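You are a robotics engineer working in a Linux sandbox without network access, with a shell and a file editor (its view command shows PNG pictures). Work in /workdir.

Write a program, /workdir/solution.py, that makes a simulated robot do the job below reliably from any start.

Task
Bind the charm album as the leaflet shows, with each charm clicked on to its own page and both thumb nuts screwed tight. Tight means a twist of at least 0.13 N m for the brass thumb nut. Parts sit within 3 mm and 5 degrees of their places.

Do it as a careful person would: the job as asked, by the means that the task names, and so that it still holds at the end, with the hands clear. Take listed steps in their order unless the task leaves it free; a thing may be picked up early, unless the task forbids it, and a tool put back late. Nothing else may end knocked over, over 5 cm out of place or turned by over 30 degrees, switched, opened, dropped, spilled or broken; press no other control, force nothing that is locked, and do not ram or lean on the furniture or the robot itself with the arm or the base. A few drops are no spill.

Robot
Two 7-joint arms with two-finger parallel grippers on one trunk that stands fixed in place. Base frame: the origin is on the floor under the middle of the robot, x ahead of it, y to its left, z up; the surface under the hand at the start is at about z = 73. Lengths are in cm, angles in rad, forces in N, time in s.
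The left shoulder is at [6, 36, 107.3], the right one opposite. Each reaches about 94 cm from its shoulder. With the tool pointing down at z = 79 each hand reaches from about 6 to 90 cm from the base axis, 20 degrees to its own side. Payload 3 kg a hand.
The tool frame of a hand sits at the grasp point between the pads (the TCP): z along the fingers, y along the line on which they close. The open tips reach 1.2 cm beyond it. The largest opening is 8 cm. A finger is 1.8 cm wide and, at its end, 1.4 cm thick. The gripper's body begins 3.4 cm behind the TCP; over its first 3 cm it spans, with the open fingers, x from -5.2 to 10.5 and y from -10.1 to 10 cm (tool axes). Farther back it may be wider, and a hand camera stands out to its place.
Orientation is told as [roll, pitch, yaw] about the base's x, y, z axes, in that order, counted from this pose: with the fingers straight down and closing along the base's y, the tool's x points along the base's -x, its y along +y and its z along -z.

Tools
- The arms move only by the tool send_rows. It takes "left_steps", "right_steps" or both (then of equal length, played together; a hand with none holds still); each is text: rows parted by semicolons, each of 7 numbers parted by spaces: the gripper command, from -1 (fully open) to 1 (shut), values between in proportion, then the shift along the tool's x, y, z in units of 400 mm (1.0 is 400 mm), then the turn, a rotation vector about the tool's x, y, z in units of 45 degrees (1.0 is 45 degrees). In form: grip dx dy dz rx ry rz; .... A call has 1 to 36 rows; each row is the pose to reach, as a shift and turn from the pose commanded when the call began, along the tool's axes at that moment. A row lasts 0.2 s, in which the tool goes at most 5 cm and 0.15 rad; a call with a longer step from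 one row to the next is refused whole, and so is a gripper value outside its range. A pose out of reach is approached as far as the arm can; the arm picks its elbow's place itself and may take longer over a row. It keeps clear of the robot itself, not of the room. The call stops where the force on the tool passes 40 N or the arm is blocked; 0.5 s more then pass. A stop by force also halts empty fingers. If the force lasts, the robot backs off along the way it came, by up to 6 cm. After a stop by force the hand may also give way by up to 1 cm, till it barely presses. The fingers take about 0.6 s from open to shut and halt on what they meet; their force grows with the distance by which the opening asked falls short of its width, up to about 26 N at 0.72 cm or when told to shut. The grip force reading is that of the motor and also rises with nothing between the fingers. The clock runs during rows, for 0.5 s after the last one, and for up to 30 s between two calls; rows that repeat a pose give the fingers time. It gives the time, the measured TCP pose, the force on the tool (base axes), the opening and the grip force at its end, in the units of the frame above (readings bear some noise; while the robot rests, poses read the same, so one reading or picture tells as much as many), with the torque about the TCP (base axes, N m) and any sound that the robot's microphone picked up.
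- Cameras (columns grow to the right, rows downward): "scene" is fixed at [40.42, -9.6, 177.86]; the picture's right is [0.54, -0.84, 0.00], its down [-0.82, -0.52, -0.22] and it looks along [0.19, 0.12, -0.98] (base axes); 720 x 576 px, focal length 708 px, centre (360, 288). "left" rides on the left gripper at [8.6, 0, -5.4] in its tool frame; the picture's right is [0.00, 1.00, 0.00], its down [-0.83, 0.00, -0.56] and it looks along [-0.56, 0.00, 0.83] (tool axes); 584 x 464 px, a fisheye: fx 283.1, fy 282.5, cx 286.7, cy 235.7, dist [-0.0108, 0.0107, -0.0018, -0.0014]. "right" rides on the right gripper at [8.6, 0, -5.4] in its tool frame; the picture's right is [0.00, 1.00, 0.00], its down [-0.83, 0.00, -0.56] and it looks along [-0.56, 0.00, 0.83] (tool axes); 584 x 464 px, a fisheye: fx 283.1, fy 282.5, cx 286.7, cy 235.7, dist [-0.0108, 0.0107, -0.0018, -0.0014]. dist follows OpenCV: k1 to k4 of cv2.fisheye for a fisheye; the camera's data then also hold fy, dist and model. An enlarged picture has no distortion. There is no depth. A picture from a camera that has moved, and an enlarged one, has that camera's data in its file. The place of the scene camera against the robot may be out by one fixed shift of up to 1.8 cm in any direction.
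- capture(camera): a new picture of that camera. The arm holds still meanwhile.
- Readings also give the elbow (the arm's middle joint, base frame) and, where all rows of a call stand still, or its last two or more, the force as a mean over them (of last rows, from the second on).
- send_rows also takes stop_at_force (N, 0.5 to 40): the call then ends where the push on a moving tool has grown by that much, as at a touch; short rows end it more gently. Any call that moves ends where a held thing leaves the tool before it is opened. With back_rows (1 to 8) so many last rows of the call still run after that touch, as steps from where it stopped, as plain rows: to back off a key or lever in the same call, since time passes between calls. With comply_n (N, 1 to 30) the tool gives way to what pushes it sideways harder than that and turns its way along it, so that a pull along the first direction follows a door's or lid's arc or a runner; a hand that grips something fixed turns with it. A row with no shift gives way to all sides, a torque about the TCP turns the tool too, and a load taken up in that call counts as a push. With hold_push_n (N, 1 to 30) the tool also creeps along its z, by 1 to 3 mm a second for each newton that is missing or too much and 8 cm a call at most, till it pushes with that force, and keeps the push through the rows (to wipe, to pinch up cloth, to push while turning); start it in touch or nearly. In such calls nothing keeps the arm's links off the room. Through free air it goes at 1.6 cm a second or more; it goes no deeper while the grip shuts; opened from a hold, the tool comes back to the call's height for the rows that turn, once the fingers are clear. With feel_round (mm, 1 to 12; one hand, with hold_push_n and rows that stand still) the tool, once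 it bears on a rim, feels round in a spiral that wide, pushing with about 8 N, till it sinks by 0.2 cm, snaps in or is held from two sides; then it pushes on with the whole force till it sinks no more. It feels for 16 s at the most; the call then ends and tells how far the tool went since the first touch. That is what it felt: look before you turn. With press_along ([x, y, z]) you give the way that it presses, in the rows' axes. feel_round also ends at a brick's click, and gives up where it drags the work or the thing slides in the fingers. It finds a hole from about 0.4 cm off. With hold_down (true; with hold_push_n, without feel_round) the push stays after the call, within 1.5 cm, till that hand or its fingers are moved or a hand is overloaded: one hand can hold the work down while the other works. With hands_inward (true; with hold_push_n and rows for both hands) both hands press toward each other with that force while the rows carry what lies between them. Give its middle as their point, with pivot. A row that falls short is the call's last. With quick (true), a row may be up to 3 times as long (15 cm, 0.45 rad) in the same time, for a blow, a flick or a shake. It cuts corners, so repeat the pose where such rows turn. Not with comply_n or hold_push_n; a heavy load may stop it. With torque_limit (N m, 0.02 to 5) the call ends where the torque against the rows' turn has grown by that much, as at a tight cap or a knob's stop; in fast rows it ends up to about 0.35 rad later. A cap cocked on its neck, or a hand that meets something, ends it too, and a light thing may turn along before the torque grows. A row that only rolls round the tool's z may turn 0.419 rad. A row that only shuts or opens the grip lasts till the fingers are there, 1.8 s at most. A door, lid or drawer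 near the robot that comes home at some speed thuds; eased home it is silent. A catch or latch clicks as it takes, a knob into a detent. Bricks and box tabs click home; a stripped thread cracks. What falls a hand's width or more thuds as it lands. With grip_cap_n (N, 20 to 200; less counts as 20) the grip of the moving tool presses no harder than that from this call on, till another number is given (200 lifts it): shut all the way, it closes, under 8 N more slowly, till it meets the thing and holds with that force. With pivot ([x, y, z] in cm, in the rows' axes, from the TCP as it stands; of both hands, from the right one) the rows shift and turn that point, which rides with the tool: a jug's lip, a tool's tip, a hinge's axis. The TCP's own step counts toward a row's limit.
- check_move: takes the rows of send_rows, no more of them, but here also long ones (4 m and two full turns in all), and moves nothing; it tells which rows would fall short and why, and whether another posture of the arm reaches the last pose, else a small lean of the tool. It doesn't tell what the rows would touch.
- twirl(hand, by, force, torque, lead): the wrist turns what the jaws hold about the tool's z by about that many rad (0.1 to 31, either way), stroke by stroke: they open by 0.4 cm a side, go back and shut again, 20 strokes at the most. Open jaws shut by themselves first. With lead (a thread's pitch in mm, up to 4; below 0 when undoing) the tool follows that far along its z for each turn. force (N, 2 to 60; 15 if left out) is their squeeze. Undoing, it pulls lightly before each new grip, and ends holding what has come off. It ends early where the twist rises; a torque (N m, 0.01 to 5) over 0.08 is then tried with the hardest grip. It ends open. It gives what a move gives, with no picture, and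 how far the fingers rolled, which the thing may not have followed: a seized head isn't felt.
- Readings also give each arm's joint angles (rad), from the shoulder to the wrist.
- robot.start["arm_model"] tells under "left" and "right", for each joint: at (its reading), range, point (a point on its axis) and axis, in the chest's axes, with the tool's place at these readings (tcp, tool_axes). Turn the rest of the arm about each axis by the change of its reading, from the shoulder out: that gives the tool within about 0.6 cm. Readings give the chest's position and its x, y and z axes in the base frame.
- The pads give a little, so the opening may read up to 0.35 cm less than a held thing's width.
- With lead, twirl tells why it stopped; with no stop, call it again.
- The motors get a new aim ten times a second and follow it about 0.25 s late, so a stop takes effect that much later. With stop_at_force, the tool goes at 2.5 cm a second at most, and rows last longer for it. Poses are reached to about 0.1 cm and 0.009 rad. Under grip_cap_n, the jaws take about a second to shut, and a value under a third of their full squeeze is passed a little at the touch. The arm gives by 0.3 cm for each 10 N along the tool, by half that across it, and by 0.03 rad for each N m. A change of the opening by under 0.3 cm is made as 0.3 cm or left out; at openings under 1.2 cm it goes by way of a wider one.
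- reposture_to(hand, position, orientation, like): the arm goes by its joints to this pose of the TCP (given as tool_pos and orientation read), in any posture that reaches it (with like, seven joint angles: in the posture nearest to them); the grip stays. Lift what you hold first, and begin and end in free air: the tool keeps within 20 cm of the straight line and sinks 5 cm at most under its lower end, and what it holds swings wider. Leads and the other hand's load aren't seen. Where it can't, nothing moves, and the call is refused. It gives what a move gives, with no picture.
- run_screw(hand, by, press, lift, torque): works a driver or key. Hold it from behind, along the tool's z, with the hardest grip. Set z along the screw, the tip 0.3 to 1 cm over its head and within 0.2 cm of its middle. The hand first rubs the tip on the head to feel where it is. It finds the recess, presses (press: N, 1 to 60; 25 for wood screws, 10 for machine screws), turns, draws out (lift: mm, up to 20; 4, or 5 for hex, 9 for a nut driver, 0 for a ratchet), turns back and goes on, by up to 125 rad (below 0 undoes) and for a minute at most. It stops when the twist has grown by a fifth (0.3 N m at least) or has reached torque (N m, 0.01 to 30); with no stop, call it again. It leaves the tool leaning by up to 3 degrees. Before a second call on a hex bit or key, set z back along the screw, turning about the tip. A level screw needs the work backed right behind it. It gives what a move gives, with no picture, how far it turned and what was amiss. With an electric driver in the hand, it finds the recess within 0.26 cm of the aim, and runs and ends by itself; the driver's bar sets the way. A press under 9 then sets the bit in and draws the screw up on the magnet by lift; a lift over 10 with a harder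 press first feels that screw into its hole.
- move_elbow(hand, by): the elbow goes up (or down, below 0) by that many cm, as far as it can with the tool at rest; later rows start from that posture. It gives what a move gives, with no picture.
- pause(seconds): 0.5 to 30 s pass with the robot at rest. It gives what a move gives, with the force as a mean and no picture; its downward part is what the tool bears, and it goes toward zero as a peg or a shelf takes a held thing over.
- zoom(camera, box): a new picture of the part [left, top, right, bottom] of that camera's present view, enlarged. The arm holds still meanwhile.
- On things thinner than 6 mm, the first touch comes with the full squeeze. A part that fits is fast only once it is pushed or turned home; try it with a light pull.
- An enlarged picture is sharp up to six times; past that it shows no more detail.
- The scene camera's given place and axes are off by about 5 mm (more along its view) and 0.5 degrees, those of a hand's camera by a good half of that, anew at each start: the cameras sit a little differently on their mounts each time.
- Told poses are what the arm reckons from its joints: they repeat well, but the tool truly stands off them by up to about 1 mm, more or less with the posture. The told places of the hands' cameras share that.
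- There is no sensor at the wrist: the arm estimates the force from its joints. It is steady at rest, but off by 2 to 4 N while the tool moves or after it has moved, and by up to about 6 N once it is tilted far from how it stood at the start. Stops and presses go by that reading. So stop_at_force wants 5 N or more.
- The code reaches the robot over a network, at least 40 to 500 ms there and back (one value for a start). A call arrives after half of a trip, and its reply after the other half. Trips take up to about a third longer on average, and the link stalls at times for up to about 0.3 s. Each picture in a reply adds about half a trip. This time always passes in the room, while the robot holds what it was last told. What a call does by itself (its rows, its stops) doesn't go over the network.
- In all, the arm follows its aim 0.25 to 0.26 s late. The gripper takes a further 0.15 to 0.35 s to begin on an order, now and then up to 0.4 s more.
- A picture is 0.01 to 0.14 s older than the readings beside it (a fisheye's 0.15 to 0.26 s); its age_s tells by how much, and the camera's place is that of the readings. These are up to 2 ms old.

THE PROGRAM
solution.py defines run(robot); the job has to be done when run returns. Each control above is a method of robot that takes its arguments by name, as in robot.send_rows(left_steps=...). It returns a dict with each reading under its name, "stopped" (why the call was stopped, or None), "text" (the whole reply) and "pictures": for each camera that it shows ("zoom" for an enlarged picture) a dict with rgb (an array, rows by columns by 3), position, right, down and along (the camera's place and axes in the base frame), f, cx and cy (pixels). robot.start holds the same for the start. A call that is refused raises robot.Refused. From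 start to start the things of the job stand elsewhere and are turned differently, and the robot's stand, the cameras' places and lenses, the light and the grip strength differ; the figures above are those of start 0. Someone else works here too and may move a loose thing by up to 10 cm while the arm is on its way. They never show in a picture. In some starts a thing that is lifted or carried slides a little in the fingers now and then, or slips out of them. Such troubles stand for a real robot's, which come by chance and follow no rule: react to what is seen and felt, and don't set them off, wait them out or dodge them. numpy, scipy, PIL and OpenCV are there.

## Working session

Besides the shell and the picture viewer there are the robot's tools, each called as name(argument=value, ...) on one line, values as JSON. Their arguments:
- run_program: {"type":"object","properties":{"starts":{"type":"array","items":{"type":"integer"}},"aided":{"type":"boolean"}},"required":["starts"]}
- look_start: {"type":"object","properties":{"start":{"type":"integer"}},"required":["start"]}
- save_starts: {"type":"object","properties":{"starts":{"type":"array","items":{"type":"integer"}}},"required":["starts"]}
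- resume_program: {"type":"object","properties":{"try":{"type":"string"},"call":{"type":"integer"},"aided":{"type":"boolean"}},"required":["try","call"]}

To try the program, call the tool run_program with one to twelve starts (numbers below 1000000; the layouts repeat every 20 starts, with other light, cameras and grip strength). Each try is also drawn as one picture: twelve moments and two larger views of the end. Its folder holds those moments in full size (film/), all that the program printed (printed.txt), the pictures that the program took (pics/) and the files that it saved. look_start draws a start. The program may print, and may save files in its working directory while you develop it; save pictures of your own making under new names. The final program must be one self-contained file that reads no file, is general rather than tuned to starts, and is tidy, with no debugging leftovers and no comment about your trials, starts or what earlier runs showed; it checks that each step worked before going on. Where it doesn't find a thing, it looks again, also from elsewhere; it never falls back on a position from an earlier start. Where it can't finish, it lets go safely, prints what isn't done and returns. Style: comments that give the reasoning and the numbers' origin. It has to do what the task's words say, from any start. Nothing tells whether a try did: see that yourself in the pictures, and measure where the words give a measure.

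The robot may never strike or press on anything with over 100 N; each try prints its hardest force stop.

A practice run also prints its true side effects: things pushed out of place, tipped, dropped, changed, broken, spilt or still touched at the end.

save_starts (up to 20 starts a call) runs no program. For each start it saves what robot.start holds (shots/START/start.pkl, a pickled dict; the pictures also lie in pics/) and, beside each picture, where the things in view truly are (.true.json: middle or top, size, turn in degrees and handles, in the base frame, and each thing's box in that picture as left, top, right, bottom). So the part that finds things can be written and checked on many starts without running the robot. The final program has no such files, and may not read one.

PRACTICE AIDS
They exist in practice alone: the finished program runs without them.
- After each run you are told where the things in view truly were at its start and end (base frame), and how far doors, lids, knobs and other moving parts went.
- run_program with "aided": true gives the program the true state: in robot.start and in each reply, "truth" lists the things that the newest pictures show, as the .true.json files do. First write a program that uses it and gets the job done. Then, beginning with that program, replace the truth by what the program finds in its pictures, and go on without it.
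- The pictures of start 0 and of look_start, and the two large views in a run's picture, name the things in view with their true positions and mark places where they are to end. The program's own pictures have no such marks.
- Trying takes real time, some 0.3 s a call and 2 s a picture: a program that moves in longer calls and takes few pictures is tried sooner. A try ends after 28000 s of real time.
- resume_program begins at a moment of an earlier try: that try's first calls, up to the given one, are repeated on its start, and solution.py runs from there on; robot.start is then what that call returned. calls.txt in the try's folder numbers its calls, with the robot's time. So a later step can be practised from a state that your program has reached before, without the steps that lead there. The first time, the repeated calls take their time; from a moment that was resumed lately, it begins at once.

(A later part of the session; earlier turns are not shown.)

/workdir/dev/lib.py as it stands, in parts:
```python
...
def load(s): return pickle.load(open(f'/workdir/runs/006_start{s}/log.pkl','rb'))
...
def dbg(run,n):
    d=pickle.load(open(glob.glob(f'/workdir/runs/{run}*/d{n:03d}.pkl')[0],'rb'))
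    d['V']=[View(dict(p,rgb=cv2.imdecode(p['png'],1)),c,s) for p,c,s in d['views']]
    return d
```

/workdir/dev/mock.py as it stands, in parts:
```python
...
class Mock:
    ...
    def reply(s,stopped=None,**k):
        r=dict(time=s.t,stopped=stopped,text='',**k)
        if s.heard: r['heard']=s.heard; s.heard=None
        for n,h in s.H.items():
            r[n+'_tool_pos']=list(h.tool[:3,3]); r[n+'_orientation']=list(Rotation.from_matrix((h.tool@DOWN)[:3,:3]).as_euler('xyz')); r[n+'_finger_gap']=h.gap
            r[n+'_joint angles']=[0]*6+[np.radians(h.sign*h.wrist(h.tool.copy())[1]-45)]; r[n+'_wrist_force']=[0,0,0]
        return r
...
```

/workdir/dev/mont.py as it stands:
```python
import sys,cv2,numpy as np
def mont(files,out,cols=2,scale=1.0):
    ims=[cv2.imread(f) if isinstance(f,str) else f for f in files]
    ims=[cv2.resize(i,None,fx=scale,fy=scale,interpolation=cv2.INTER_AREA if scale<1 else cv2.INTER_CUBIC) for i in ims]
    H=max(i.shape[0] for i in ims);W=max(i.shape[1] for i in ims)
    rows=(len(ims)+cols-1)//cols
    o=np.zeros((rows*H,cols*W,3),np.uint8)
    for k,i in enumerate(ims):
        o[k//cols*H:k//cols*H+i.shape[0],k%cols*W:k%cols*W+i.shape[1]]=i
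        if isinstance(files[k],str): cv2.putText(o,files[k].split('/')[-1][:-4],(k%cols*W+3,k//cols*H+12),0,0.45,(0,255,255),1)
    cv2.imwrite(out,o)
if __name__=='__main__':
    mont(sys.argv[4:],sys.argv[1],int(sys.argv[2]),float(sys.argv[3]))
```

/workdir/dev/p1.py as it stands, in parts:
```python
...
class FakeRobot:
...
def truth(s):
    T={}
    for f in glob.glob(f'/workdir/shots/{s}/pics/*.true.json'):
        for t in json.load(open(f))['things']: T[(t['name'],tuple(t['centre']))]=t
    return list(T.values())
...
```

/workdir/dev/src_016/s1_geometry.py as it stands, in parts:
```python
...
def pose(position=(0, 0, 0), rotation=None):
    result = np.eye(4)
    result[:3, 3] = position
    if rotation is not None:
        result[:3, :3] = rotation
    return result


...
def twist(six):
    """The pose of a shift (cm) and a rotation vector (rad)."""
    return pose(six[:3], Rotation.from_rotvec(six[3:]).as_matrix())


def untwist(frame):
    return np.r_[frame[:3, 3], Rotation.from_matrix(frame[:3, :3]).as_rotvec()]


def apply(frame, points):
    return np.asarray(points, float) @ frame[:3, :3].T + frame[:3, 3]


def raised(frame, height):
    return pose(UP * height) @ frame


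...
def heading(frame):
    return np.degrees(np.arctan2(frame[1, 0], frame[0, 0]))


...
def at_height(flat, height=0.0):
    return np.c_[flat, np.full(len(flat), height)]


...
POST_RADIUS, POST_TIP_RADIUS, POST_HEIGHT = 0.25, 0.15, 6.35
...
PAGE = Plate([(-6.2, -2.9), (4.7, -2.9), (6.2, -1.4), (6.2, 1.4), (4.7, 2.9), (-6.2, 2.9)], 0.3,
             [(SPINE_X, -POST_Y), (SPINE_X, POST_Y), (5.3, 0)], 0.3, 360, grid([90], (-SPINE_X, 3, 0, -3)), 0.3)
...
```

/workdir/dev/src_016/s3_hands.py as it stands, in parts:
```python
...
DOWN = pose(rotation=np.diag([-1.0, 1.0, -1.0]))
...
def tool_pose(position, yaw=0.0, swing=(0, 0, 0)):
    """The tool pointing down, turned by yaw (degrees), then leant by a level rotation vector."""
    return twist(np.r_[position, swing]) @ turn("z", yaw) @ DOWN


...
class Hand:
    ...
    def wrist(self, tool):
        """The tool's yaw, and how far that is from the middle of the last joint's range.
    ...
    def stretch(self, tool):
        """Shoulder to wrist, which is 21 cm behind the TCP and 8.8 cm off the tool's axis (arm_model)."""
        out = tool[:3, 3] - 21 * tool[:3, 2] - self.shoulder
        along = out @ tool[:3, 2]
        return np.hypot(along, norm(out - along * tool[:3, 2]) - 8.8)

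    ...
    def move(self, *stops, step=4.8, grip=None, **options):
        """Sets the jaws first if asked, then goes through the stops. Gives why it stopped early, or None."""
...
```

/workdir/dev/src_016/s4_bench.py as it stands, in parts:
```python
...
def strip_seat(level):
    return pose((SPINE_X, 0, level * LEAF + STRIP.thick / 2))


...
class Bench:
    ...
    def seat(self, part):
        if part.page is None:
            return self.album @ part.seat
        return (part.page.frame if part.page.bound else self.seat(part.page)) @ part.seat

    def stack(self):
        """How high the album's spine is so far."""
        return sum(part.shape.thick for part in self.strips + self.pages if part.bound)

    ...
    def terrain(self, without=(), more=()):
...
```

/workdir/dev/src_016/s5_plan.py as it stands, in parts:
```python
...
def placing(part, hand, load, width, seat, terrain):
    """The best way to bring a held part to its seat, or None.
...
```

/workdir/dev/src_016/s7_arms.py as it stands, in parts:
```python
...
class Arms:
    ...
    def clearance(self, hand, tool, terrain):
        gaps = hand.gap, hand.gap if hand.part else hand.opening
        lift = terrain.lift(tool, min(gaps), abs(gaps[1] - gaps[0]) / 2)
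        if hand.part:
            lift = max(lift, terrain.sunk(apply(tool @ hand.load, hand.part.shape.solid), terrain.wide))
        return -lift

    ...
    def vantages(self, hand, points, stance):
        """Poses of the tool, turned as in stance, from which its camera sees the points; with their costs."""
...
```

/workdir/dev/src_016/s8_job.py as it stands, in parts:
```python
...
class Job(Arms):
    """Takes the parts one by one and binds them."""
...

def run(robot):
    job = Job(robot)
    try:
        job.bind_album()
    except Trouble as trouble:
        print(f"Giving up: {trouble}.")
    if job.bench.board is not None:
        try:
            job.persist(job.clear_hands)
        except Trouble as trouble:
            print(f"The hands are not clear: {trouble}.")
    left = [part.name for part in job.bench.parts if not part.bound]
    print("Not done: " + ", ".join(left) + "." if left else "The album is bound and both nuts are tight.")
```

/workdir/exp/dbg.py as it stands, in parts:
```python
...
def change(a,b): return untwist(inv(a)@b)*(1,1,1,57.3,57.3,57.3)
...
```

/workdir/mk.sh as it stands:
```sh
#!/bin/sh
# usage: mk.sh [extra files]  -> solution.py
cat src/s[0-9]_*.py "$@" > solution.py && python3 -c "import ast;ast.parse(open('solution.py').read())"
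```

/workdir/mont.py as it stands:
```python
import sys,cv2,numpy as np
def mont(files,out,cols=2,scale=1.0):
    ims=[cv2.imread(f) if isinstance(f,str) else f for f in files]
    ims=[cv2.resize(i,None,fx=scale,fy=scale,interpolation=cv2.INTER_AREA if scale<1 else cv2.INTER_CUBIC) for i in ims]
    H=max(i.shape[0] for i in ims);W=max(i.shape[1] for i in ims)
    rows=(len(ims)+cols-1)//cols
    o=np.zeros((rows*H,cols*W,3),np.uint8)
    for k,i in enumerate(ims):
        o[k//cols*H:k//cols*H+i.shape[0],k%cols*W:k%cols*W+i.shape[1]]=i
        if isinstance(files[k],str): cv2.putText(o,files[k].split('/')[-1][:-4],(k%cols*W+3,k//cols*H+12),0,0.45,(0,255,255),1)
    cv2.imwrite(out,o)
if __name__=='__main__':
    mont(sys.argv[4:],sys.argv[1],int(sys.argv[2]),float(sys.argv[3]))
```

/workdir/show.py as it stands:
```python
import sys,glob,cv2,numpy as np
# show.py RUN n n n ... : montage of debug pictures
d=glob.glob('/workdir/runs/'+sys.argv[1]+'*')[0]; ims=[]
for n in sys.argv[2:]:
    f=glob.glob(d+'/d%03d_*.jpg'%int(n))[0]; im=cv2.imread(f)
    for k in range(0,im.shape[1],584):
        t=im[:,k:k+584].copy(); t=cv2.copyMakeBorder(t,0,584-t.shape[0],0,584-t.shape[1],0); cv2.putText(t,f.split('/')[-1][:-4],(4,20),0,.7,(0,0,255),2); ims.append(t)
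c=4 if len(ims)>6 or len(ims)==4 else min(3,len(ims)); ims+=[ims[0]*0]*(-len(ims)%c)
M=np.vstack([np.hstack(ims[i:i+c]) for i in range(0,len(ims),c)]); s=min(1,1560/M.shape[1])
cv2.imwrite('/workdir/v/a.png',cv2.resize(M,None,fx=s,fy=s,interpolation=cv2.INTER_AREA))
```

```bash
cd /workdir; f(){ grep -vE "^(left_|right_|chest|strokes|fingers|stopped)" $1 | grep -vE "settle|d[0-9]+ (held|seat|seated|sight) | push " | cut -c1-150; }; f runs/016_start100/printed.txt; f runs/016_start113/printed.txt | head -60
```

```text
  21      calibrated left 1.0 1.0 [64.51 17.01 75.21] [ 0.13 -0.15 -0.64 -0.    0.    0.  ]
  43      calibrated right 1.0 1.0 [ 54.97 -23.02  75.18] [-0.02  0.45 -0.32  0.   -0.   -0.  ]
  43      board [66.   -3.04 74.74] -90.04 True
  43      found thumb nut 1.29 [ 2.    9.11 -0.05] 0.0 True
  43      found gold ring 1.25 [-19.73  -8.88  -0.2 ] 0.0 True
  43      found thumb nut 1.25 [29.12 -8.91 -0.05] 0.0 True
  43      found purple flower 1.21 [ 9.8 -4.6 -0.2] 0.0 True
  43      found white hexagon 1.11 [  1.09 -15.1   -0.2 ] 0.0 True
  43      found teal sun 1.1 [-20.07 -18.04  -0.56] 40.93 False
  43      found red cog 1.23 [32.3   8.89 -0.2 ] 0.0 True
  43      found spine strip 1.29 [-34.13 -15.09  -0.2 ] 0.0 True
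  43      found spine strip 1.28 [ 2.4  -6.52 -0.2 ] 0.0 True
  43      found spine strip 1.28 [-8.82 10.49 -0.2 ] 0.0 True
  43      found spine strip 1.18 [-22.03 -13.07  -0.2 ] 0.0 True
  43      found spine strip 1.1 [-30.93  -7.26  -0.2 ] 0.0 True
  67 d001 inspected teal sun 0.96 0.92 40.92
  67      leaf 0
  81      grasp spine strip right 5.38 5.8 0.7 [ 14.3  -60.47] 0.01 [-0.   0.   0.9] [0. 0. 0.]
 107      peck [0. 0.] [-0.   -0.01] 1.98 6.35 2.02 [-0.7 -1.3  0.2]
 121      grasp blue page right 3.68 5.8 0.7 [89.98 29.93] 0.02 [ 5.3  -0.    0.55] [0. 0. 0.]
 145      peck [0. 0.] [ 0.   -0.01] 1.79 5.55 1.78 [-1.6  1.7 -0.1]
 154      grasp gold ring right 2.4 2.4 0.7 [119.97  29.18] 0.01 [0.   0.   0.95] [0. 0. 0.]
 173      peck [0. 0.] [0.1  0.05] 0.01 0.65 -0.4 [-0.5 -0.2  1.9]
 180      leaf 1
 196 d021 inspected spine strip 0.04 0.0 0.0
 204 d022 seek spine strip
 204      found spine strip 1.25 [-28.87 -14.3   -0.2 ] 0.0 True
 211 d023 inspected spine strip 1.0 0.95 0.0
 214      grasp spine strip left 3.91 5.8 0.7 [-48.37   9.13] 0.04 [ 0.  -0.   0.9] [0. 0. 0.]
 233      peck [0. 0.] [ 0.05 -0.01] 4.35 5.25 0.94 [0.5 1.4 0.7]
 237      rock 0.2 [ 0.05 -0.04 -0.01] 4.14 None [-0.5  1.7  0.1]
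 240      rocked 0.93
 249      grasp yellow page left 2.25 5.8 0.7 [-90.09 -31.93] 0.09 [-5.3   0.    0.55] [0. 0. 0.]
 270      peck [0. 0.] [0.03 0.07] 0.67 4.45 0.74 [-0.4 -0.2 -0.5]
 286      grasp purple flower right 2.4 2.54 0.7 [76.97  9.34] 0.03 [-0.   -0.    0.95] [0. 0. 0.]
 305      peck [0. 0.] [-0.01  0.03] 0.16 0.65 -0.4 [-1.9 -1.2  0.6]
 313      leaf 2
 323      grasp spine strip left 2.84 5.8 0.7 [11.48 76.38] 0.04 [-0.   0.   0.9] [0. 0. 0.]
 345      peck [0. 0.] [ 0.01 -0.02] 0.01 4.15 0.05 [-0.1  1.2  1.6]
 353      grasp green page left 1.81 5.8 0.7 [-90.02   2.57] 0.12 [-5.3   0.    0.55] [0. 0. 0.]
 373      peck [0. 0.] [-0.    0.04] 0.71 3.35 0.66 [-0.4  0.7  1.5]
 381      grasp white hexagon left 2.4 2.34 0.7 [-80.51   6.22] 0.02 [-0.    0.    0.95] [0. 0. 0.]
 399      peck [0. 0.] [ 0.06 -0.16] 0.03 0.65 -0.4 [0.4 0.6 2.1]
 407      leaf 3
 413      grasp spine strip left 2.57 5.8 0.7 [33.15 84.41] 0.04 [ 0.  -0.   0.9] [0. 0. 0.]
Trying again: the spine strip is not in the left hand as it should be.
 431 d062 seek spine strip
 431      found spine strip 1.29 [-14.97  -6.52  -0.2 ] 0.0 True
 437 d063 inspected spine strip 1.0 0.93 0.0
 448      grasp spine strip right 5.53 1.8 0.7 [ 53.41 -33.49] 0.04 [-0.   0.   0.9] [0. 0. 0.]
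 467      peck [0. 0.] [0.05 0.04] 2.1 3.05 0.05 [-1.7  0.2  0.6]
 471      rock 0.2 [-0.02 -0.11 -0.02] 1.88 None [-0.6 -1.  -1. ]
 473      rocked 0.09
 488      grasp pink page left 1.46 5.8 0.7 [-90.12 -33.74] 0.04 [-5.3   0.    0.55] [0. 0. 0.]
 510      peck [0. 0.] [ 0.01 -0.07] 0.49 2.25 0.52 [-2.1  0.8  0.8]
 521      grasp teal sun left 6.66 2.7 0.7 [-7.64 62.12] 11.04 [-0.6 -0.   1.1] [0. 0. 0.]
 535      lay down teal sun [ 2.  -8.  -0.2] 0.96
Trying again: the teal sun has to be taken anew to go on the album.
 554      grasp teal sun right 2.41 2.7 0.7 [ 32.64 -43.05] 0.02 [ 0.   -0.    0.95] [0. 0. 0.]
Trying again: the teal sun is not in the right hand as it should be.
 570 d081 seek teal sun
 570      found teal sun 1.2 [ 1.97 -7.19 -0.2 ] 0.0 True
 577 d082 inspected teal sun 0.94 0.97 0.0
 580      grasp teal sun right 2.43 2.7 0.7 [ 19.16 -56.23] 0.02 [-0.    0.    0.95] [0. 0. 0.]
 599      peck [0. 0.] [0.07 0.03] 0.05 0.65 -0.4 [-1.5 -0.2  1.9]
 607      leaf 4
 617      grasp spine strip left 3.63 5.8 0.7 [-127.87  -59.68] 0.05 [-0.   0.   0.9] [0. 0. 0.]
 637      peck [0. 0.] [-0.02 -0.01] 0.1 1.95 0.05 [-0.5  0.7  0.4]
 652      grasp black page right 1.24 5.8 0.7 [89.93 27.58] 0.01 [5.3  0.   0.55] [0. 0. 0.]
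 671      peck [0. 0.] [0.02 0.05] 0.53 1.15 0.57 [ 1.2 -2.2 -1.1]
 680      grasp red cog right 2.4 2.79 0.7 [44.72 -0.8 ] 0.01 [0.   0.   0.95] [0. 0. 0.]
 700      peck [0. 0.] [0.06 0.03] 0.13 0.65 -0.4 [-1.5 -0.2 -0.8]
 708      nut [-5.3 -2. ]
 713      grasp thumb nut right 3.24 1.76 0.7 [149.98  80.85] 0.0 [0.  0.  0.9] [0. 0. 0.]
 731      peck [0. 0.] [-0.06 -0.04] 0.06 0.37 -0.4 [-1.5 -1.3  2.6]
 795 d112 twirl None 19.9 [-0.13  0.03  0.9 ] 0.93 2.67 time: 795.1
 856 d113 twirl None 35.6 [-0.    0.03  0.62] 0.93 2.77 time: 856.5
 883 d114 twirl the twist at the wrist rose to the torque asked for 38.07 [-0.05 -0.07  0.51] 0.93 2.75 time: 883.3
 889 d115 nut 0.81 [ 0.05 -0.08  0.09  0.07 -0.21  0.11]
 889      nut [-5.3  2. ]
 893      grasp thumb nut right 2.2 1.76 0.7 [44.99 -4.32] 0.0 [-0.   0.   0.9] [0. 0. 0.]
 912      peck [0. 0.] [-0.01  0.02] 0.08 0.37 -0.4 [ 0.8 -0.4  1.9]
 974 d121 twirl None 17.98 [ 0.09 -0.06  0.78] 0.84 2.67 time: 974.5
1036 d122 twirl None 33.69 [ 0.02 -0.02  0.45] 0.84 2.77 time: 1036.2
1073 d123 twirl the twist at the wrist rose to the torque asked for 38.26 [ 0.03 -0.01  0.43] 0.84 2.77 time: 1073.8
1079 d124 nut 0.82 [-0.03  0.02  0.05  0.11 -0.12 -0.6 ]
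The album is bound and both nuts are tight.
  19      calibrated left 0.99 0.92 [59.52  2.04 75.11] [-0.29  0.27 -0.19 -0.    0.   -0.01]
  37      calibrated right 1.0 0.9 [ 50.03 -38.03  75.18] [-0.32  0.2  -0.38 -0.   -0.   -0.01]
  37      board [ 61.11 -18.03  74.69] -89.7 True
  37      found thumb nut 1.23 [-13.63 -10.07  -0.05] 0.0 True
  37      found gold ring 1.17 [-10.52  -1.53  -0.2 ] 0.0 True
  37      found thumb nut 1.16 [-12.42 -19.64  -1.15] 0.0 True
  37      found purple flower 1.26 [29.64  6.65 -0.2 ] 0.0 True
  37      found white hexagon 1.12 [-32.14 -18.66  -0.78] 84.39 False
  37      found teal sun 1.21 [-7.21 -8.05 -0.2 ] 0.0 True
  37      found red cog 1.21 [ 4.08 -9.73 -0.2 ] 0.0 True
  37      found spine strip 1.24 [-39.02  -8.07  -0.2 ] 0.0 True
  37      found spine strip 1.2 [-3.83  9.73 -0.2 ] 0.0 True
  37      found spine strip 1.18 [ -5.01 -14.55  -0.2 ] 0.0 True
  37      found spine strip 1.12 [  0.62 -18.01  -0.57] 20.29 False
  37      found spine strip 1.0 [-32.38  14.15  -0.51] 27.43 False
  57 d001 inspected spine strip 1.0 0.73 20.24
  72 d002 inspected white hexagon 0.72 0.5 89.16
  81 d003 inspected spine strip 0.61 0.66 28.8
  81      leaf 0
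  96      grasp spine strip right 6.0 5.8 0.7 [101.23  37.76] 10.05 [ 0.   -0.    1.05] [0. 0. 0.]
 116      peck [0. 0.] [0.01 0.04] 1.91 6.35 1.93 [-1.3  0.   2. ]
 123      grasp blue page right 3.69 5.8 0.7 [90.33 42.31] 0.05 [5.3  0.   0.55] [0. 0. 0.]
 141      peck [0. 0.] [-0.   -0.01] 1.88 5.55 1.91 [-1.2  0.8  1.6]
 148      grasp gold ring right 2.4 2.4 0.7 [74.93  1.87] 0.02 [-0.   -0.    0.95] [0. 0. 0.]
 164      peck [0. 0.] [0.1  0.05] 0.03 0.65 -0.4 [-0.6  0.2  2.7]
 170      leaf 1
 178      grasp spine strip left 3.91 5.8 0.7 [-76.83 -14.14] 0.03 [0.  0.  0.9] [0. 0. 0.]
 197      peck [0. 0.] [ 0.02 -0.05] 0.92 5.25 0.94 [ 0.2 -0.1  1.6]
 204      grasp yellow page left 2.25 5.8 0.7 [-89.61 -16.44] 0.08 [-5.3  -0.    0.55] [0. 0. 0.]
 220      peck [0. 0.] [ 0.08 -0.03] 3.44 4.45 0.73 [ 0.2 -0.3  1.2]
 224      rock 0.2 [-0.09 -0.02  0.06] 3.3 None [0.  0.3 0.8]
 226      rocked 0.68
 245 d035 inspected purple flower 0.51 0.98 5.09
 248      grasp purple flower right 2.4 2.6 0.7 [43.04  8.73] 5.09 [-0.    0.    0.95] [0. 0. 0.]
 265      peck [0. 0.] [0.14 0.05] 0.01 0.65 -0.4 [-0.9 -1.1  1.1]
 272      leaf 2
 282      grasp spine strip left 2.73 5.8 0.7 [-68.85  26.54] 0.02 [-0.   0.   0.9] [0. 0. 0.]
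 299      peck [0. 0.] [-0.01  0.  ] 0.01 4.15 0.05 [-0.2  0.   2.1]
 313      grasp green page right 1.76 5.8 0.7 [90.32 41.01] 0.04 [5.3  0.   0.55] [0. 0. 0.]
 329      peck [0. 0.] [-0.02  0.09] 2.3 3.35 0.56 [ 1.  -0.8 -0.6]
 332      rock 0.2 [-0.05 -0.05  0.03] 2.13 None [-1.4 -0.9  1. ]
 334      rocked 0.54
 339      shove white hexagon left [[-32.51 -16.76   1.16]
 [-32.52 -19.16   1.16]] [-0.   74.51]
 356 d053 seek white hexagon
 371 d054 seek white hexagon
 393 d055 seek white hexagon
 413 d056 seek white hexagon
Trying again: the white hexagon can't be found.
 425 d057 seek white hexagon
 440 d058 seek white hexagon
 462 d059 seek white hexagon
 481 d060 seek white hexagon
Trying again: the white hexagon can't be found.
 493 d061 seek white hexagon
 508 d062 seek white hexagon
 526 d063 seek white hexagon
 545 d064 seek white hexagon
Trying again: the white hexagon can't be found.
 557 d065 seek white hexagon
```

```bash
cd /workdir; python3 show.py 016_start113 2 53 35 3; cat dev/lib.py
```

```text
import glob,pickle,json,time,sys
import mont
def debug(*a,**k): pass
for f in sorted(glob.glob('/workdir/src/s[0-9]_*.py')): exec(compile(open(f).read(),f,'exec'))
np.set_printoptions(precision=3,suppress=True,linewidth=170)
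STARTS=(0,2,3,4,5,7,11,13,14,15)
def load(s): return pickle.load(open(f'/workdir/runs/006_start{s}/log.pkl','rb'))
def draw(view,shape,frame,im=None,col=(255,0,255)):
    im=view.rgb[...,::-1].copy() if im is None else im
    P,_=visible_edges(shape,frame,view)
    for u in view.project(apply(frame,P)): cv2.circle(im,tuple((u*16).astype(int)),24,col,-1,cv2.LINE_AA,4)
    return im
def dbg(run,n):
    d=pickle.load(open(glob.glob(f'/workdir/runs/{run}*/d{n:03d}.pkl')[0],'rb'))
    d['V']=[View(dict(p,rgb=cv2.imdecode(p['png'],1)),c,s) for p,c,s in d['views']]
    return d
```

View /workdir/v/a.png

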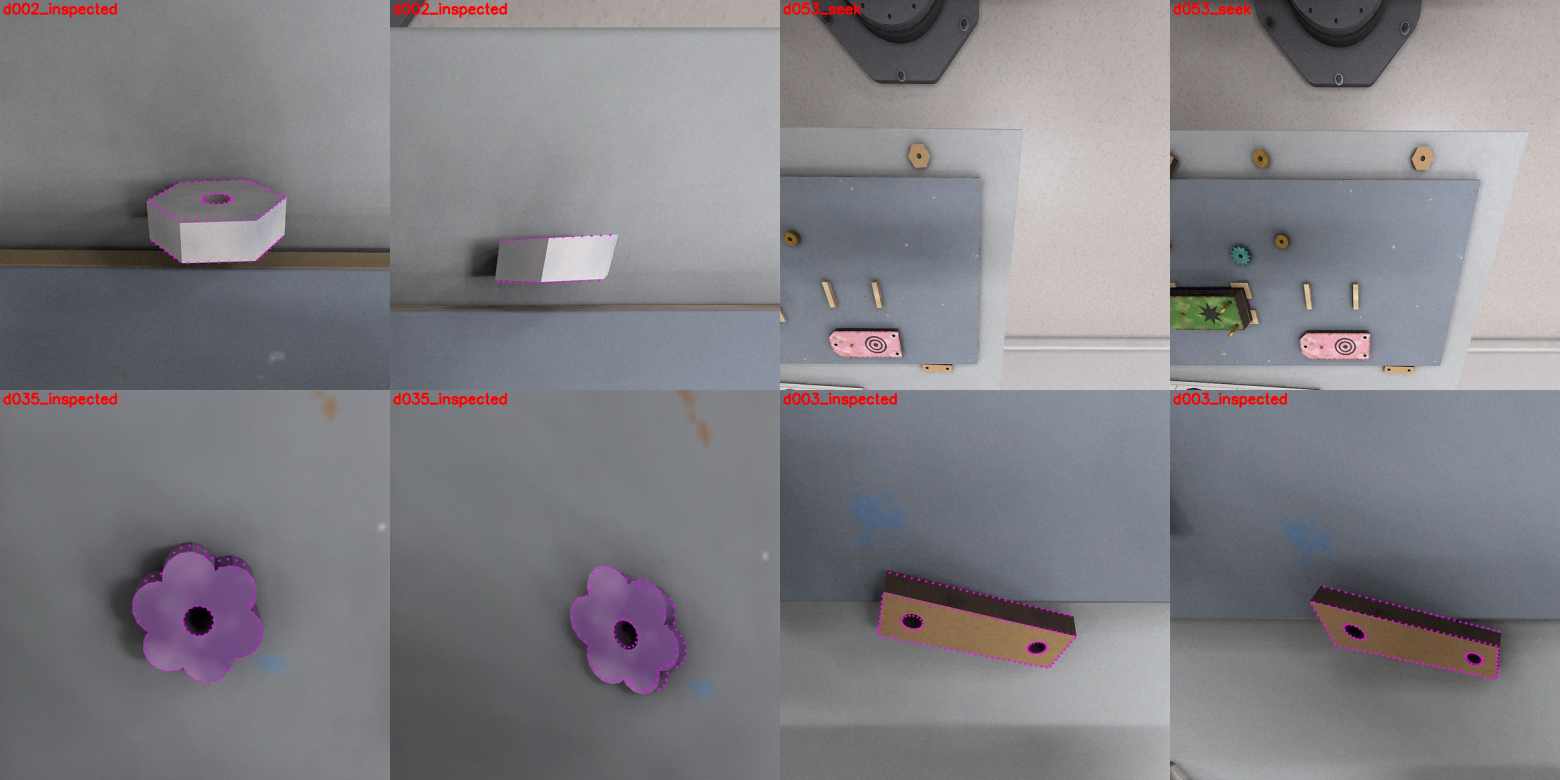

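```bash
cd /workdir; python3 - <<'EOF'
import cv2,glob,numpy as np
L=[('102',1),('102',17),('102',19),('102',40),('102',41),('104',1),('104',95),('100',1),('104',2)]
ims=[]
import pickle
for s,n in L:
    d=pickle.load(open(f'runs/016_start{s}/d{n:03d}.pkl','rb'))
    for p,c,sc in d['views']:
        im=cv2.imdecode(p['png'],1)[...,::-1].copy(); im=cv2.copyMakeBorder(im,0,584-im.shape[0],0,584-im.shape[1],0); cv2.putText(im,f'{s} {n}',(4,24),0,.9,(0,0,255),2); ims.append(im)
ims+=[ims[0]*0]*(-len(ims)%5)
M=np.vstack([np.hstack(ims[i:i+5]) for i in range(0,len(ims),5)]); cv2.imwrite('v/a.png',cv2.resize(M,None,fx=.58,fy=.58,interpolation=cv2.INTER_AREA))
EOF
cd dev; python3 - <<'EOF'
from p1 import *
for s in range(20):
    print(s,[(t['name'],t['tilt']) for t in truth(s) if t['tilt']])
print(truth(2)[3])
EOF
```

```text
0 [('teal sun charm', 41)]
1 [('spine strip', 18)]
2 [('gold ring charm', 90), ('purple flower charm', 90)]
3 [('spine strip', 22)]
4 [('red cog charm', 48), ('brass thumb nut', 90)]
5 [('spine strip', 180)]
6 [('spine strip', 180)]
7 [('spine strip', 39)]
8 []
9 [('spine strip', 42)]
10 []
11 [('teal sun charm', 47)]
12 []
13 [('spine strip', 29), ('spine strip', 20), ('white hexagon charm', 90), ('brass thumb nut', 180)]
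14 [('spine strip', 24), ('spine strip', 20), ('spine strip', 27)]
15 [('spine strip', 16), ('spine strip', 19), ('teal sun charm', 30)]
16 [('spine strip', 21)]
17 [('spine strip', 18)]
18 []
19 [('spine strip', 18)]
{'name': 'yellow tag page', 'centre': [69.5, 2.0, 75.5], 'size': [12.4, 5.8, 1.0], 'yaw': -90.0, 'tilt': 0, 'foot_top_z': [75.0, 75.9], 'box': [135, 175, 223, 218]}
```

View /workdir/v/a.png

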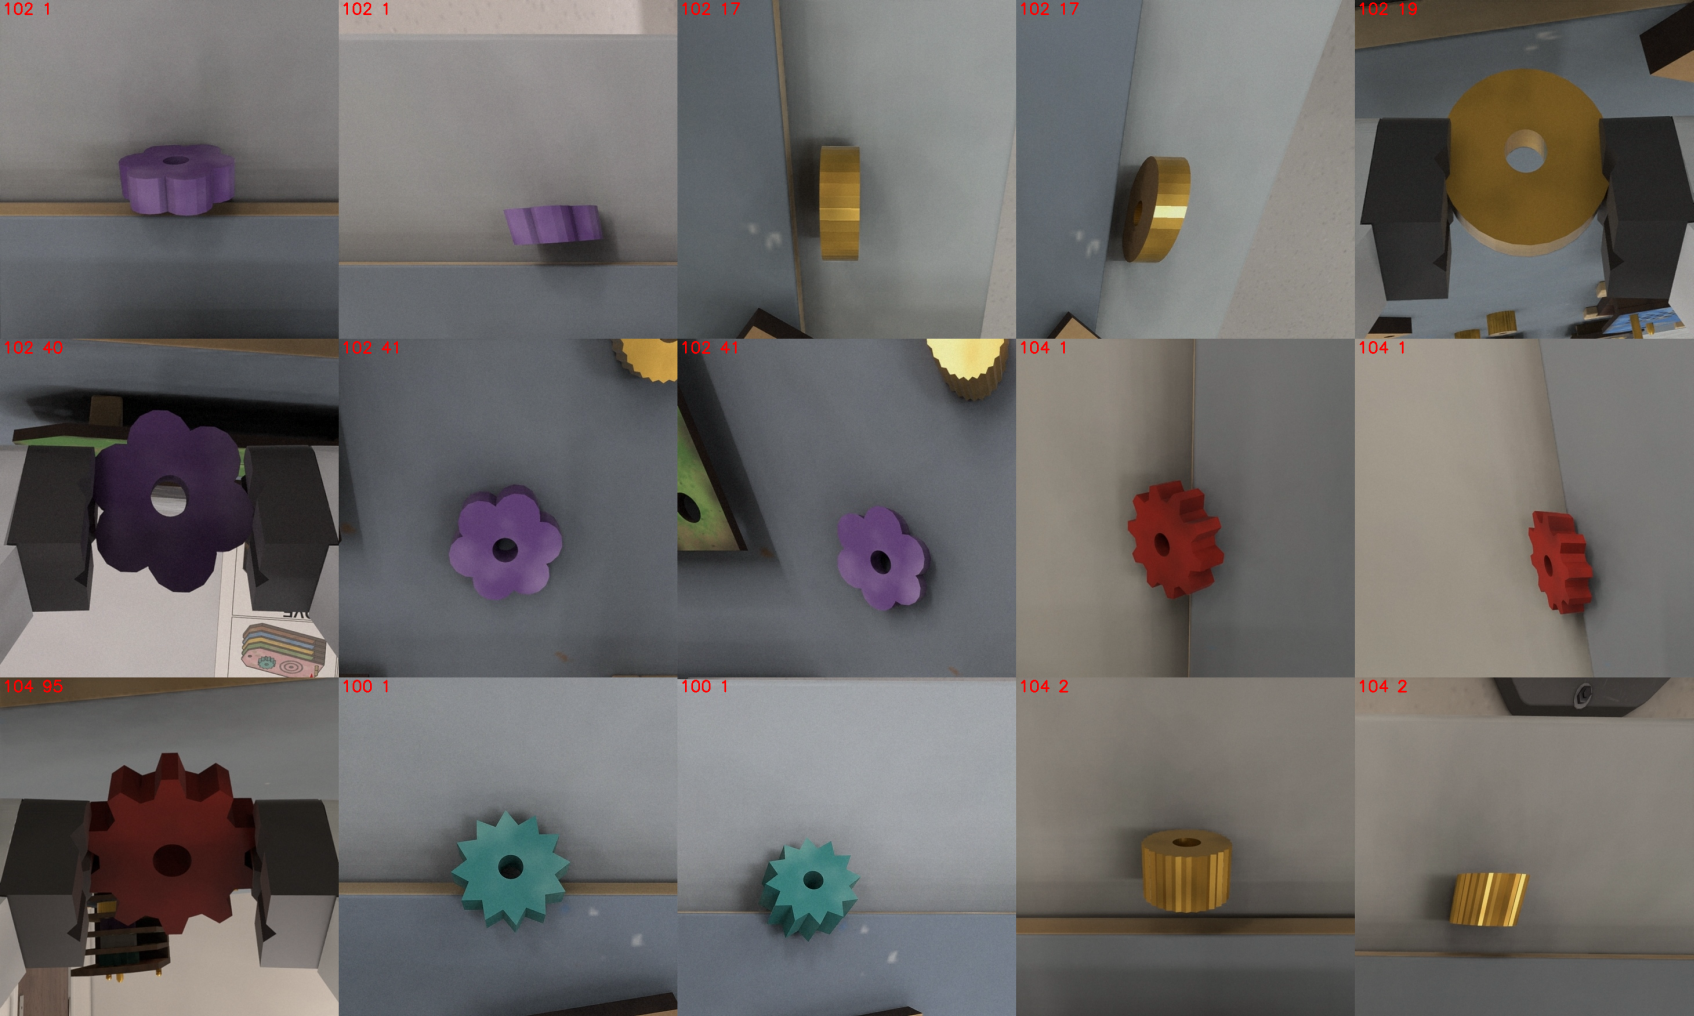

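```bash
cd /workdir/dev; cat > ik.py <<'EOF'
from p1 import *
def restore(run,t,s):
    S=pickle.load(open(sorted(glob.glob(f'/workdir/runs/{run}/state_*.pkl'),key=lambda f:abs(int(f[-8:-4])-t))[0],'rb'))
    st=pickle.load(open(f'/workdir/shots/{s}/start.pkl','rb')); J=Job(FakeRobot(st)); b=J.bench
    b.board,b.album,b.leaflet=S['board'],S['album'],S['leaflet']
    for p,d in zip(b.parts,S['parts']): vars(p).update(d)
    for h,d in zip(J.hands,S['hands']): vars(h).update(d)
    return J,st
def fk(M,q):
    T=np.eye(4)
    for p,a,at,x in zip(M['point'],M['axis'],M['at'],q):
        T=T@pose(p)@twist(np.r_[0,0,0,np.array(a)*(x-at)])@pose(-np.array(p))
    return T@pose(M['tcp'],np.array(M['tool_axes']).T)
def ik(st,side,goal,n=20):
    M=st['arm_model'][side]; C=pose(st['chest position'],np.array(st['chest axes']).T); R=np.array(M['range']); rng=np.random.default_rng(0); out=[]
    for k in range(n):
        q0=np.clip(np.array(M['at'])+rng.normal(0,.5,7)*(k>0),R[:,0]+.02,R[:,1]-.02)
        f=least_squares(lambda q:np.r_[untwist(inv(goal)@C@fk(M,q))*(1,1,1,20,20,20),.01*(q-M['at'])],q0,bounds=R.T)
        out.append((round(norm(f.fun[:6]),2),f.x.round(2)))
    return sorted(out,key=lambda o:o[0])
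if __name__=='__main__':
    for t,n,name in((498,67,'strip'),(498,75,'pink'),(683,90,'strip')):
        J,st=restore('016_start102',t,2); d=dbg('016_start102',n); h=J.hands[0]; b=J.bench
        if name=='pink':
            p=b.pages[3]; [s for s in b.strips if not s.bound][0].bound=True
        else: p=[s for s in b.strips if not s.bound][0]; p.seat=strip_seat(3 if t<600 else 4)
        p.frame=None; h.part=p; h.load=d['load']; h.tool=d['tool']; h.width=h.gap=5.8 if n<90 else 1.8; h.beyond=[]
        w=placing(p,h,h.load,h.width,b.seat(p),b.terrain()); print(n,'seat tool',w[1][:3,3],w[1][:3,2],h.stretch(w[1]),h.wrist(w[1]),ik(st,'left',w[1],3)[0])
        feet=PAGE.holes[:2]; P=apply(b.album,np.vstack([at_height(feet,z) for z in np.linspace(max(b.stack(),2.5),POST_HEIGHT,5)]))
        o=sorted(J.vantages(h,P,w[1]),key=lambda o:o[0]+norm((o[1]-h.tool)[:3,3])/20); ter=b.terrain(); o=[x for x in o if J.clearance(h,x[1],ter)>1.5]
        for c,tl in o[:3]: print('   ',round(c,1),tl[:3,3],round(h.stretch(tl),1),h.wrist(tl),ik(st,'left',tl,3)[0])
    print(st['arm_model']['left'])
    S=pickle.load(open('/workdir/runs/016_start102/state_0813.pkl','rb'))
    for g in S['hands'][0]['beyond']: print(g[:3,3],g[:3,2],round(h.stretch(g),1),h.wrist(g),ik(st,'left',g,3)[0])
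EOF
python3 ik.py
```

```text
67 seat tool [ 71.147 -12.577  79.543] [-0.001 -0.343 -0.939] 69.18863868639144 (np.float64(-90.2123308631103), np.float64(-8.493405394858314)) (np.float64(0.0), array([ 0.34,  1.21,  0.45,  1.01, -0.15,  0.79, -1.01]))
    4.2 [ 69.369 -18.568  88.475] 70.5 (np.float64(-90.21233086311031), np.float64(-4.471367424646417)) (np.float64(0.0), array([ 0.46,  1.15,  0.41,  0.86, -0.11,  0.96, -0.92]))
    4.5 [ 71.369 -16.568  88.475] 70.9 (np.float64(-90.21233086311031), np.float64(-6.3986761314612295)) (np.float64(0.0), array([ 0.45,  1.19,  0.4 ,  0.79, -0.09,  1.  , -0.96]))
    4.7 [ 69.369 -16.568  88.475] 69.3 (np.float64(-90.21233086311031), np.float64(-5.526128462736295)) (np.float64(0.0), array([ 0.4 ,  1.08,  0.45,  1.  , -0.13,  0.9 , -0.93]))
75 seat tool [ 71.078 -12.421  79.754] [ 0.085 -0.175 -0.981] 69.3375641630368 (np.float64(-90.64685960855402), np.float64(-8.9875328255836)) (np.float64(0.0), array([ 0.44,  1.18,  0.32,  0.99, -0.26,  0.83, -0.88]))
    4.3 [ 69.7   -16.057  87.206] 69.9 (np.float64(-90.64685960855401), np.float64(-6.381449218645514)) (np.float64(0.0), array([ 0.5 ,  1.1 ,  0.32,  0.93, -0.23,  0.96, -0.84]))
    4.2 [ 67.7   -20.057  87.206] 70.9 (np.float64(-90.64685960855404), np.float64(-3.381012674994963)) (np.float64(0.0), array([ 0.59,  1.17,  0.29,  0.79, -0.22,  1.02, -0.8 ]))
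    4.7 [ 71.7   -14.057  87.206] 70.3 (np.float64(-90.64685960855402), np.float64(-8.334409955300345)) (np.float64(0.0), array([ 0.48,  1.13,  0.31,  0.89, -0.22,  0.99, -0.88]))
90 seat tool [ 71.154 -12.601  80.635] [ 0.343 -0.001 -0.939] 67.74371090142365 (np.float64(-0.15911207344564104), np.float64(81.57002314722206)) (np.float64(0.0), array([ 0.72,  1.08, -0.08,  1.14, -0.24,  0.66,  0.86]))
    4.5 [ 75.146 -12.37   89.021] 70.1 (np.float64(-0.15911207344564104), np.float64(79.8228980618041)) (np.float64(0.0), array([ 0.66,  1.09, -0.04,  0.91, -0.23,  0.88,  0.77]))
    4.8 [77.146 -8.37  89.021] 69.4 (np.float64(-0.15911207344564104), np.float64(76.79784733979346)) (np.float64(0.0), array([ 0.61,  1.04, -0.04,  0.99, -0.22,  0.82,  0.72]))
    4.6 [ 75.146 -10.37   89.021] 68.9 (np.float64(-0.15911207344564104), np.float64(78.6948735730561)) (np.float64(0.0), array([ 0.64,  1.02, -0.04,  1.04, -0.23,  0.81,  0.76]))
{'at': [0.20961, 0.17104, 0.12444, 1.95931, -0.02426, 1.01351, 0.34592], 'range': [[-2.86234, 2.86234], [-1.72788, 1.72788], [-2.86234, 2.86234], [0.10472, 3.03687], [-2.86234, 2.86234], [-0.57596, 3.12414], [-3.64774, 2.07694]], 'point': [[6.0, 36.0, 0.0], [6.0, 36.0, 0.0], [11.26, 34.88, 31.14], [18.94, 32.2, 29.75], [53.76, 19.88, 16.4], [53.76, 19.88, 16.4], [62.03, 16.9, 5.69]], 'axis': [[0.0, 0.0, -1.0], [0.2081, 0.9781, 0.0], [-0.1665, 0.0354, -0.9854], [0.3262, 0.9451, -0.0211], [-0.7981, 0.2873, 0.5297], [0.3384, 0.941, -0.0005], [0.001, 0.0002, 1.0]], 'slides': [False, False, False, False, False, False, False], 'tcp': [62.02, 16.9, -4.31], 'tool_axes': [[-1.0, -0.0008, 0.001], [-0.0008, 1.0, -0.0002], [-0.001, -0.0002, -1.0]]}
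[ 69.381 -18.561  88.465] [-0.002 -0.338 -0.941] 70.6 (np.float64(-90.10486449798657), np.float64(-4.372823220467524)) (np.float64(0.0), array([ 0.47,  1.16,  0.41,  0.85, -0.11,  0.97, -0.92]))
[ 73.381 -12.561  88.465] [-0.002 -0.338 -0.941] 70.5 (np.float64(-90.1048644979866), np.float64(-9.316888676961298)) (np.float64(0.0), array([ 0.37,  1.15,  0.42,  0.86, -0.1 ,  0.99, -1.01]))
[ 69.652 -14.099  94.249] [ 0.095 -0.175 -0.98 ] 68.8 (np.float64(-90.77017748015234), np.float64(-7.556120296602302)) (np.float64(0.0), array([ 0.45,  0.94,  0.35,  1.06, -0.23,  1.  , -0.84]))
[ 65.652 -12.099  87.249] [ 0.095 -0.175 -0.98 ] 64.1 (np.float64(-90.77017748015234), np.float64(-6.8807905380663215)) (np.float64(0.0), array([ 0.37,  0.87,  0.4 ,  1.4 , -0.31,  0.75, -0.77]))
[66.194 -7.684 79.933] [ 0.  0. -1.] 65.9 (np.float64(0.09229411722452596), np.float64(81.07037040487256)) (np.float64(0.0), array([ 0.56,  0.96,  0.09,  1.3 , -0.09,  0.89,  0.68]))
[ 75.141 -12.547  89.003] [ 0.337 -0.013 -0.941] 70.2 (np.float64(-1.0109760954269404), np.float64(79.07114300120122)) (np.float64(0.0), array([ 0.66,  1.09, -0.03,  0.9 , -0.22,  0.87,  0.75]))
[77.141 -6.547 92.003] [ 0.337 -0.013 -0.941] 68.3 (np.float64(-1.0109760954269262), np.float64(74.87822613514942)) (np.float64(0.0), array([ 0.57,  0.95, -0.01,  1.09, -0.22,  0.81,  0.68]))
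[ 61.578 -11.964  77.297] [ 0.342  0.    -0.94 ] 60.8 (np.float64(2.842170943040401e-14), np.float64(85.80422935199988)) (np.float64(0.0), array([ 0.88,  0.91, -0.18,  1.58, -0.26,  0.42,  1.02]))
```

```bash
cd /workdir; python3 - <<'EOF'
import pickle,numpy as np
S=pickle.load(open('/workdir/runs/016_start102/state_0813.pkl','rb'))
G=[np.round(g,4).tolist() for g in S['hands'][0]['beyond']]
open('exp/reach.py','w').write('''
G=%r
def run(robot):
    J=Job(robot); L,R=J.hands
    R.move(R.home,step=3.5)
    for g in G:
        g=np.array(g); g=pose(g[:3,3],Rotation.from_matrix(g[:3,:3]).as_matrix())
        pre=tool_pose((60,5,92),heading(g@DOWN))
        L.move(raised(L.tool,4),pre,pre,step=3.5); print('pre',change(pre,L.tool))
        st=L.move(raised(g,4),g,g,g,step=3.5)
        print('goal',g[:3,3],round(L.stretch(g),1),st,change(g,L.tool),(L.tool-g)[:3,3],L.reply['left_joint angles'],L.reply['left_elbow'])
        print('   ',[l for l in L.reply['text'].split('\\n') if not l.startswith(('left_','right_','chest'))], [k for k in L.reply if not k.startswith(('left_','right_','chest'))])
        t=L.tool; L.move(raised(t,2),raised(t,2)); print('   up',(L.tool-t)[:3,3])
'''%G)
EOF
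./mk.sh exp/dbg.py exp/reach.py
```

```text
(no output)
```

run_program(starts=[102])

```text
start 102: the program ran to its end; ended at 67 s after 25 calls; force stops 0; side effects: none; picture: runs/017_start102/film.png
truly, at the start (base frame, cm): spine strip middle [68.1, 20.0, 74.5], turned -126.0 degrees; blue tag page middle [79.0, -38.0, 75.5], turned -90.0 degrees; spine strip middle [79.5, -13.0, 74.5], turned -77.0 degrees; yellow tag page middle [69.5, 2.0, 75.5], turned -90.0 degrees; spine strip middle [83.4, 17.3, 74.5], turned 86.0 degrees; green tag page middle [60.0, -38.0, 75.5], turned -90.0 degrees; spine strip middle [54.0, -2.2, 74.5], turned 179.0 degrees; pink tag page middle [79.0, 2.0, 75.5], turned -90.0 degrees; spine strip middle [54.2, -11.1, 74.5], turned -148.0 degrees; black album cover middle [69.5, -38.0, 75.5], turned -90.0 degrees; gold ring charm middle [62.6, 23.1, 74.1], turned 179.0 degrees; purple flower charm middle [52.5, -40.4, 74.2], turned 93.0 degrees; white hexagon charm middle [55.1, 17.3, 74.5], turned 171.0 degrees; teal sun charm middle [59.4, 12.8, 74.5], turned 83.0 degrees; red cog charm middle [84.2, -44.3, 74.5], turned -127.0 degrees; brass thumb nut middle [58.9, -25.2, 74.6], turned 14.0 degrees
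truly, at the end (base frame, cm): spine strip middle [68.1, 20.0, 74.5], turned -126.0 degrees; blue tag page middle [79.0, -38.0, 75.5], turned -90.0 degrees; spine strip middle [79.5, -13.0, 74.5], turned -77.0 degrees; yellow tag page middle [69.5, 2.0, 75.5], turned -90.0 degrees; spine strip middle [83.4, 17.3, 74.5], turned 86.0 degrees; green tag page middle [60.0, -38.0, 75.5], turned -90.0 degrees; spine strip middle [54.0, -2.2, 74.5], turned 179.0 degrees; pink tag page middle [79.0, 2.0, 75.5], turned -90.0 degrees; spine strip middle [54.2, -11.1, 74.5], turned -148.0 degrees; black album cover middle [69.5, -38.0, 75.5], turned -90.0 degrees; gold ring charm middle [62.6, 23.1, 74.1], turned 179.0 degrees; purple flower charm middle [52.5, -40.4, 74.2], turned 93.0 degrees; white hexagon charm middle [55.1, 17.3, 74.5], turned 171.0 degrees; teal sun charm middle [59.4, 12.8, 74.5], turned 83.0 degrees; red cog charm middle [84.2, -44.3, 74.5], turned -127.0 degrees; brass thumb nut middle [58.9, -25.2, 74.6], turned 14.0 degrees
s z of", 'pictures']
   up [0.01 0.01 2.02]
pre [ 0.08  0.06  0.08 -0.4  -0.11  0.  ]
goal [ 69.65 -14.1   94.25] 68.8 None [-0.04 -0.04  0.01  0.43  0.18  0.14] [-0.04 -0.04 -0.01] [0.499, 0.932, 0.26, 1.045, -0.145, 1.009, -0.883] [31.4, 19.7, 119.79]
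    ['time: 26.0', "left joints allow a turn about the tool's z of: [2.967, -3.142]"] ['stopped', 'text', 'time', "left joints allow a turn about the tool's z of", 'pictures']
   up [-0.02  0.01  1.97]
pre [-0.09  0.01  0.06 -0.11 -0.11 -0.17]
goal [ 65.65 -12.1   87.25] 64.1 None [ 0.02 -0.02  0.04  0.09  0.01  0.12] [-0.01  0.01 -0.04] [0.461, 0.841, 0.269, 1.403, -0.168, 0.74, -0.848] [30.89, 21.21, 122.4]
    ['time: 33.7', "left joints allow a turn about the tool's z of: [3.142, -3.316]"] ['stopped', 'text', 'time', "left joints allow a turn about the tool's z of", 'pictures']
   up [-0.04  0.01  2.07]
pre [-0.06 -0.02  0.1   0.11 -0.11  0.09]
goal [66.19 -7.68 79.93] 65.9 None [ 0.05 -0.02 -0.06  0.11 -0.11  0.09] [-0.05 -0.02  0.06] [0.644, 0.958, -0.023, 1.302, 0.024, 0.88, 0.614] [30.61, 17.81, 118.69]
    ['time: 42.4', "left joints allow a turn about the tool's z of: [4.712, -1.745]"] ['stopped', 'text', 'time', "left joints allow a turn about the tool's z of", 'pictures']
   up [0.04 0.04 1.99]
pre [ 0.08 -0.06 -0.01 -0.29  0.   -0.42]
goal [ 75.14 -12.55  89.  ] 70.2 None [ 0.03 -0.02 -0.03  0.26  0.    0.04] [-0.04 -0.02  0.02] [0.7, 1.093, -0.11, 0.909, -0.129, 0.862, 0.714] [30.91, 16.22, 114.61]
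    ['time: 49.9', "left joints allow a turn about the tool's z of: [4.538, -1.571]"] ['stopped', 'text', 'time', "left joints allow a turn about the tool's z of", 'pictures']
   up [0.04 0.02 2.  ]
pre [-0.04 -0.02 -0.04 -0.    0.11  0.1 ]
goal [77.14 -6.55 92.  ] 68.4 None [-0.    0.03 -0.01 -0.11 -0.05  0.15] [-0.    0.03  0.01] [0.646, 0.948, -0.131, 1.1, -0.101, 0.806, 0.625] [31.0, 18.5, 119.11]
    ['time: 57.7', "left joints allow a turn about the tool's z of: [4.538, -1.571]"] ['stopped', 'text', 'time', "left joints allow a turn about the tool's z of", 'pictures']
   up [0.   0.03 2.  ]
pre [-0.01 -0.04 -0.04  0.11  0.    0.23]
goal [ 61.58 -11.96  77.3 ] 60.9 None [-0.01  0.    0.04 -0.1   0.   -0.27] [ 0.02  0.   -0.04] [0.906, 0.915, -0.204, 1.583, -0.218, 0.419, 0.993] [25.8, 13.5, 120.21]
    ['time: 65.5', "left joints allow a turn about the tool's z of: [5.061, -1.745]"] ['stopped', 'text', 'time', "left joints allow a turn about the tool's z of", 'pictures']
   up [0.   0.05 1.98]
```

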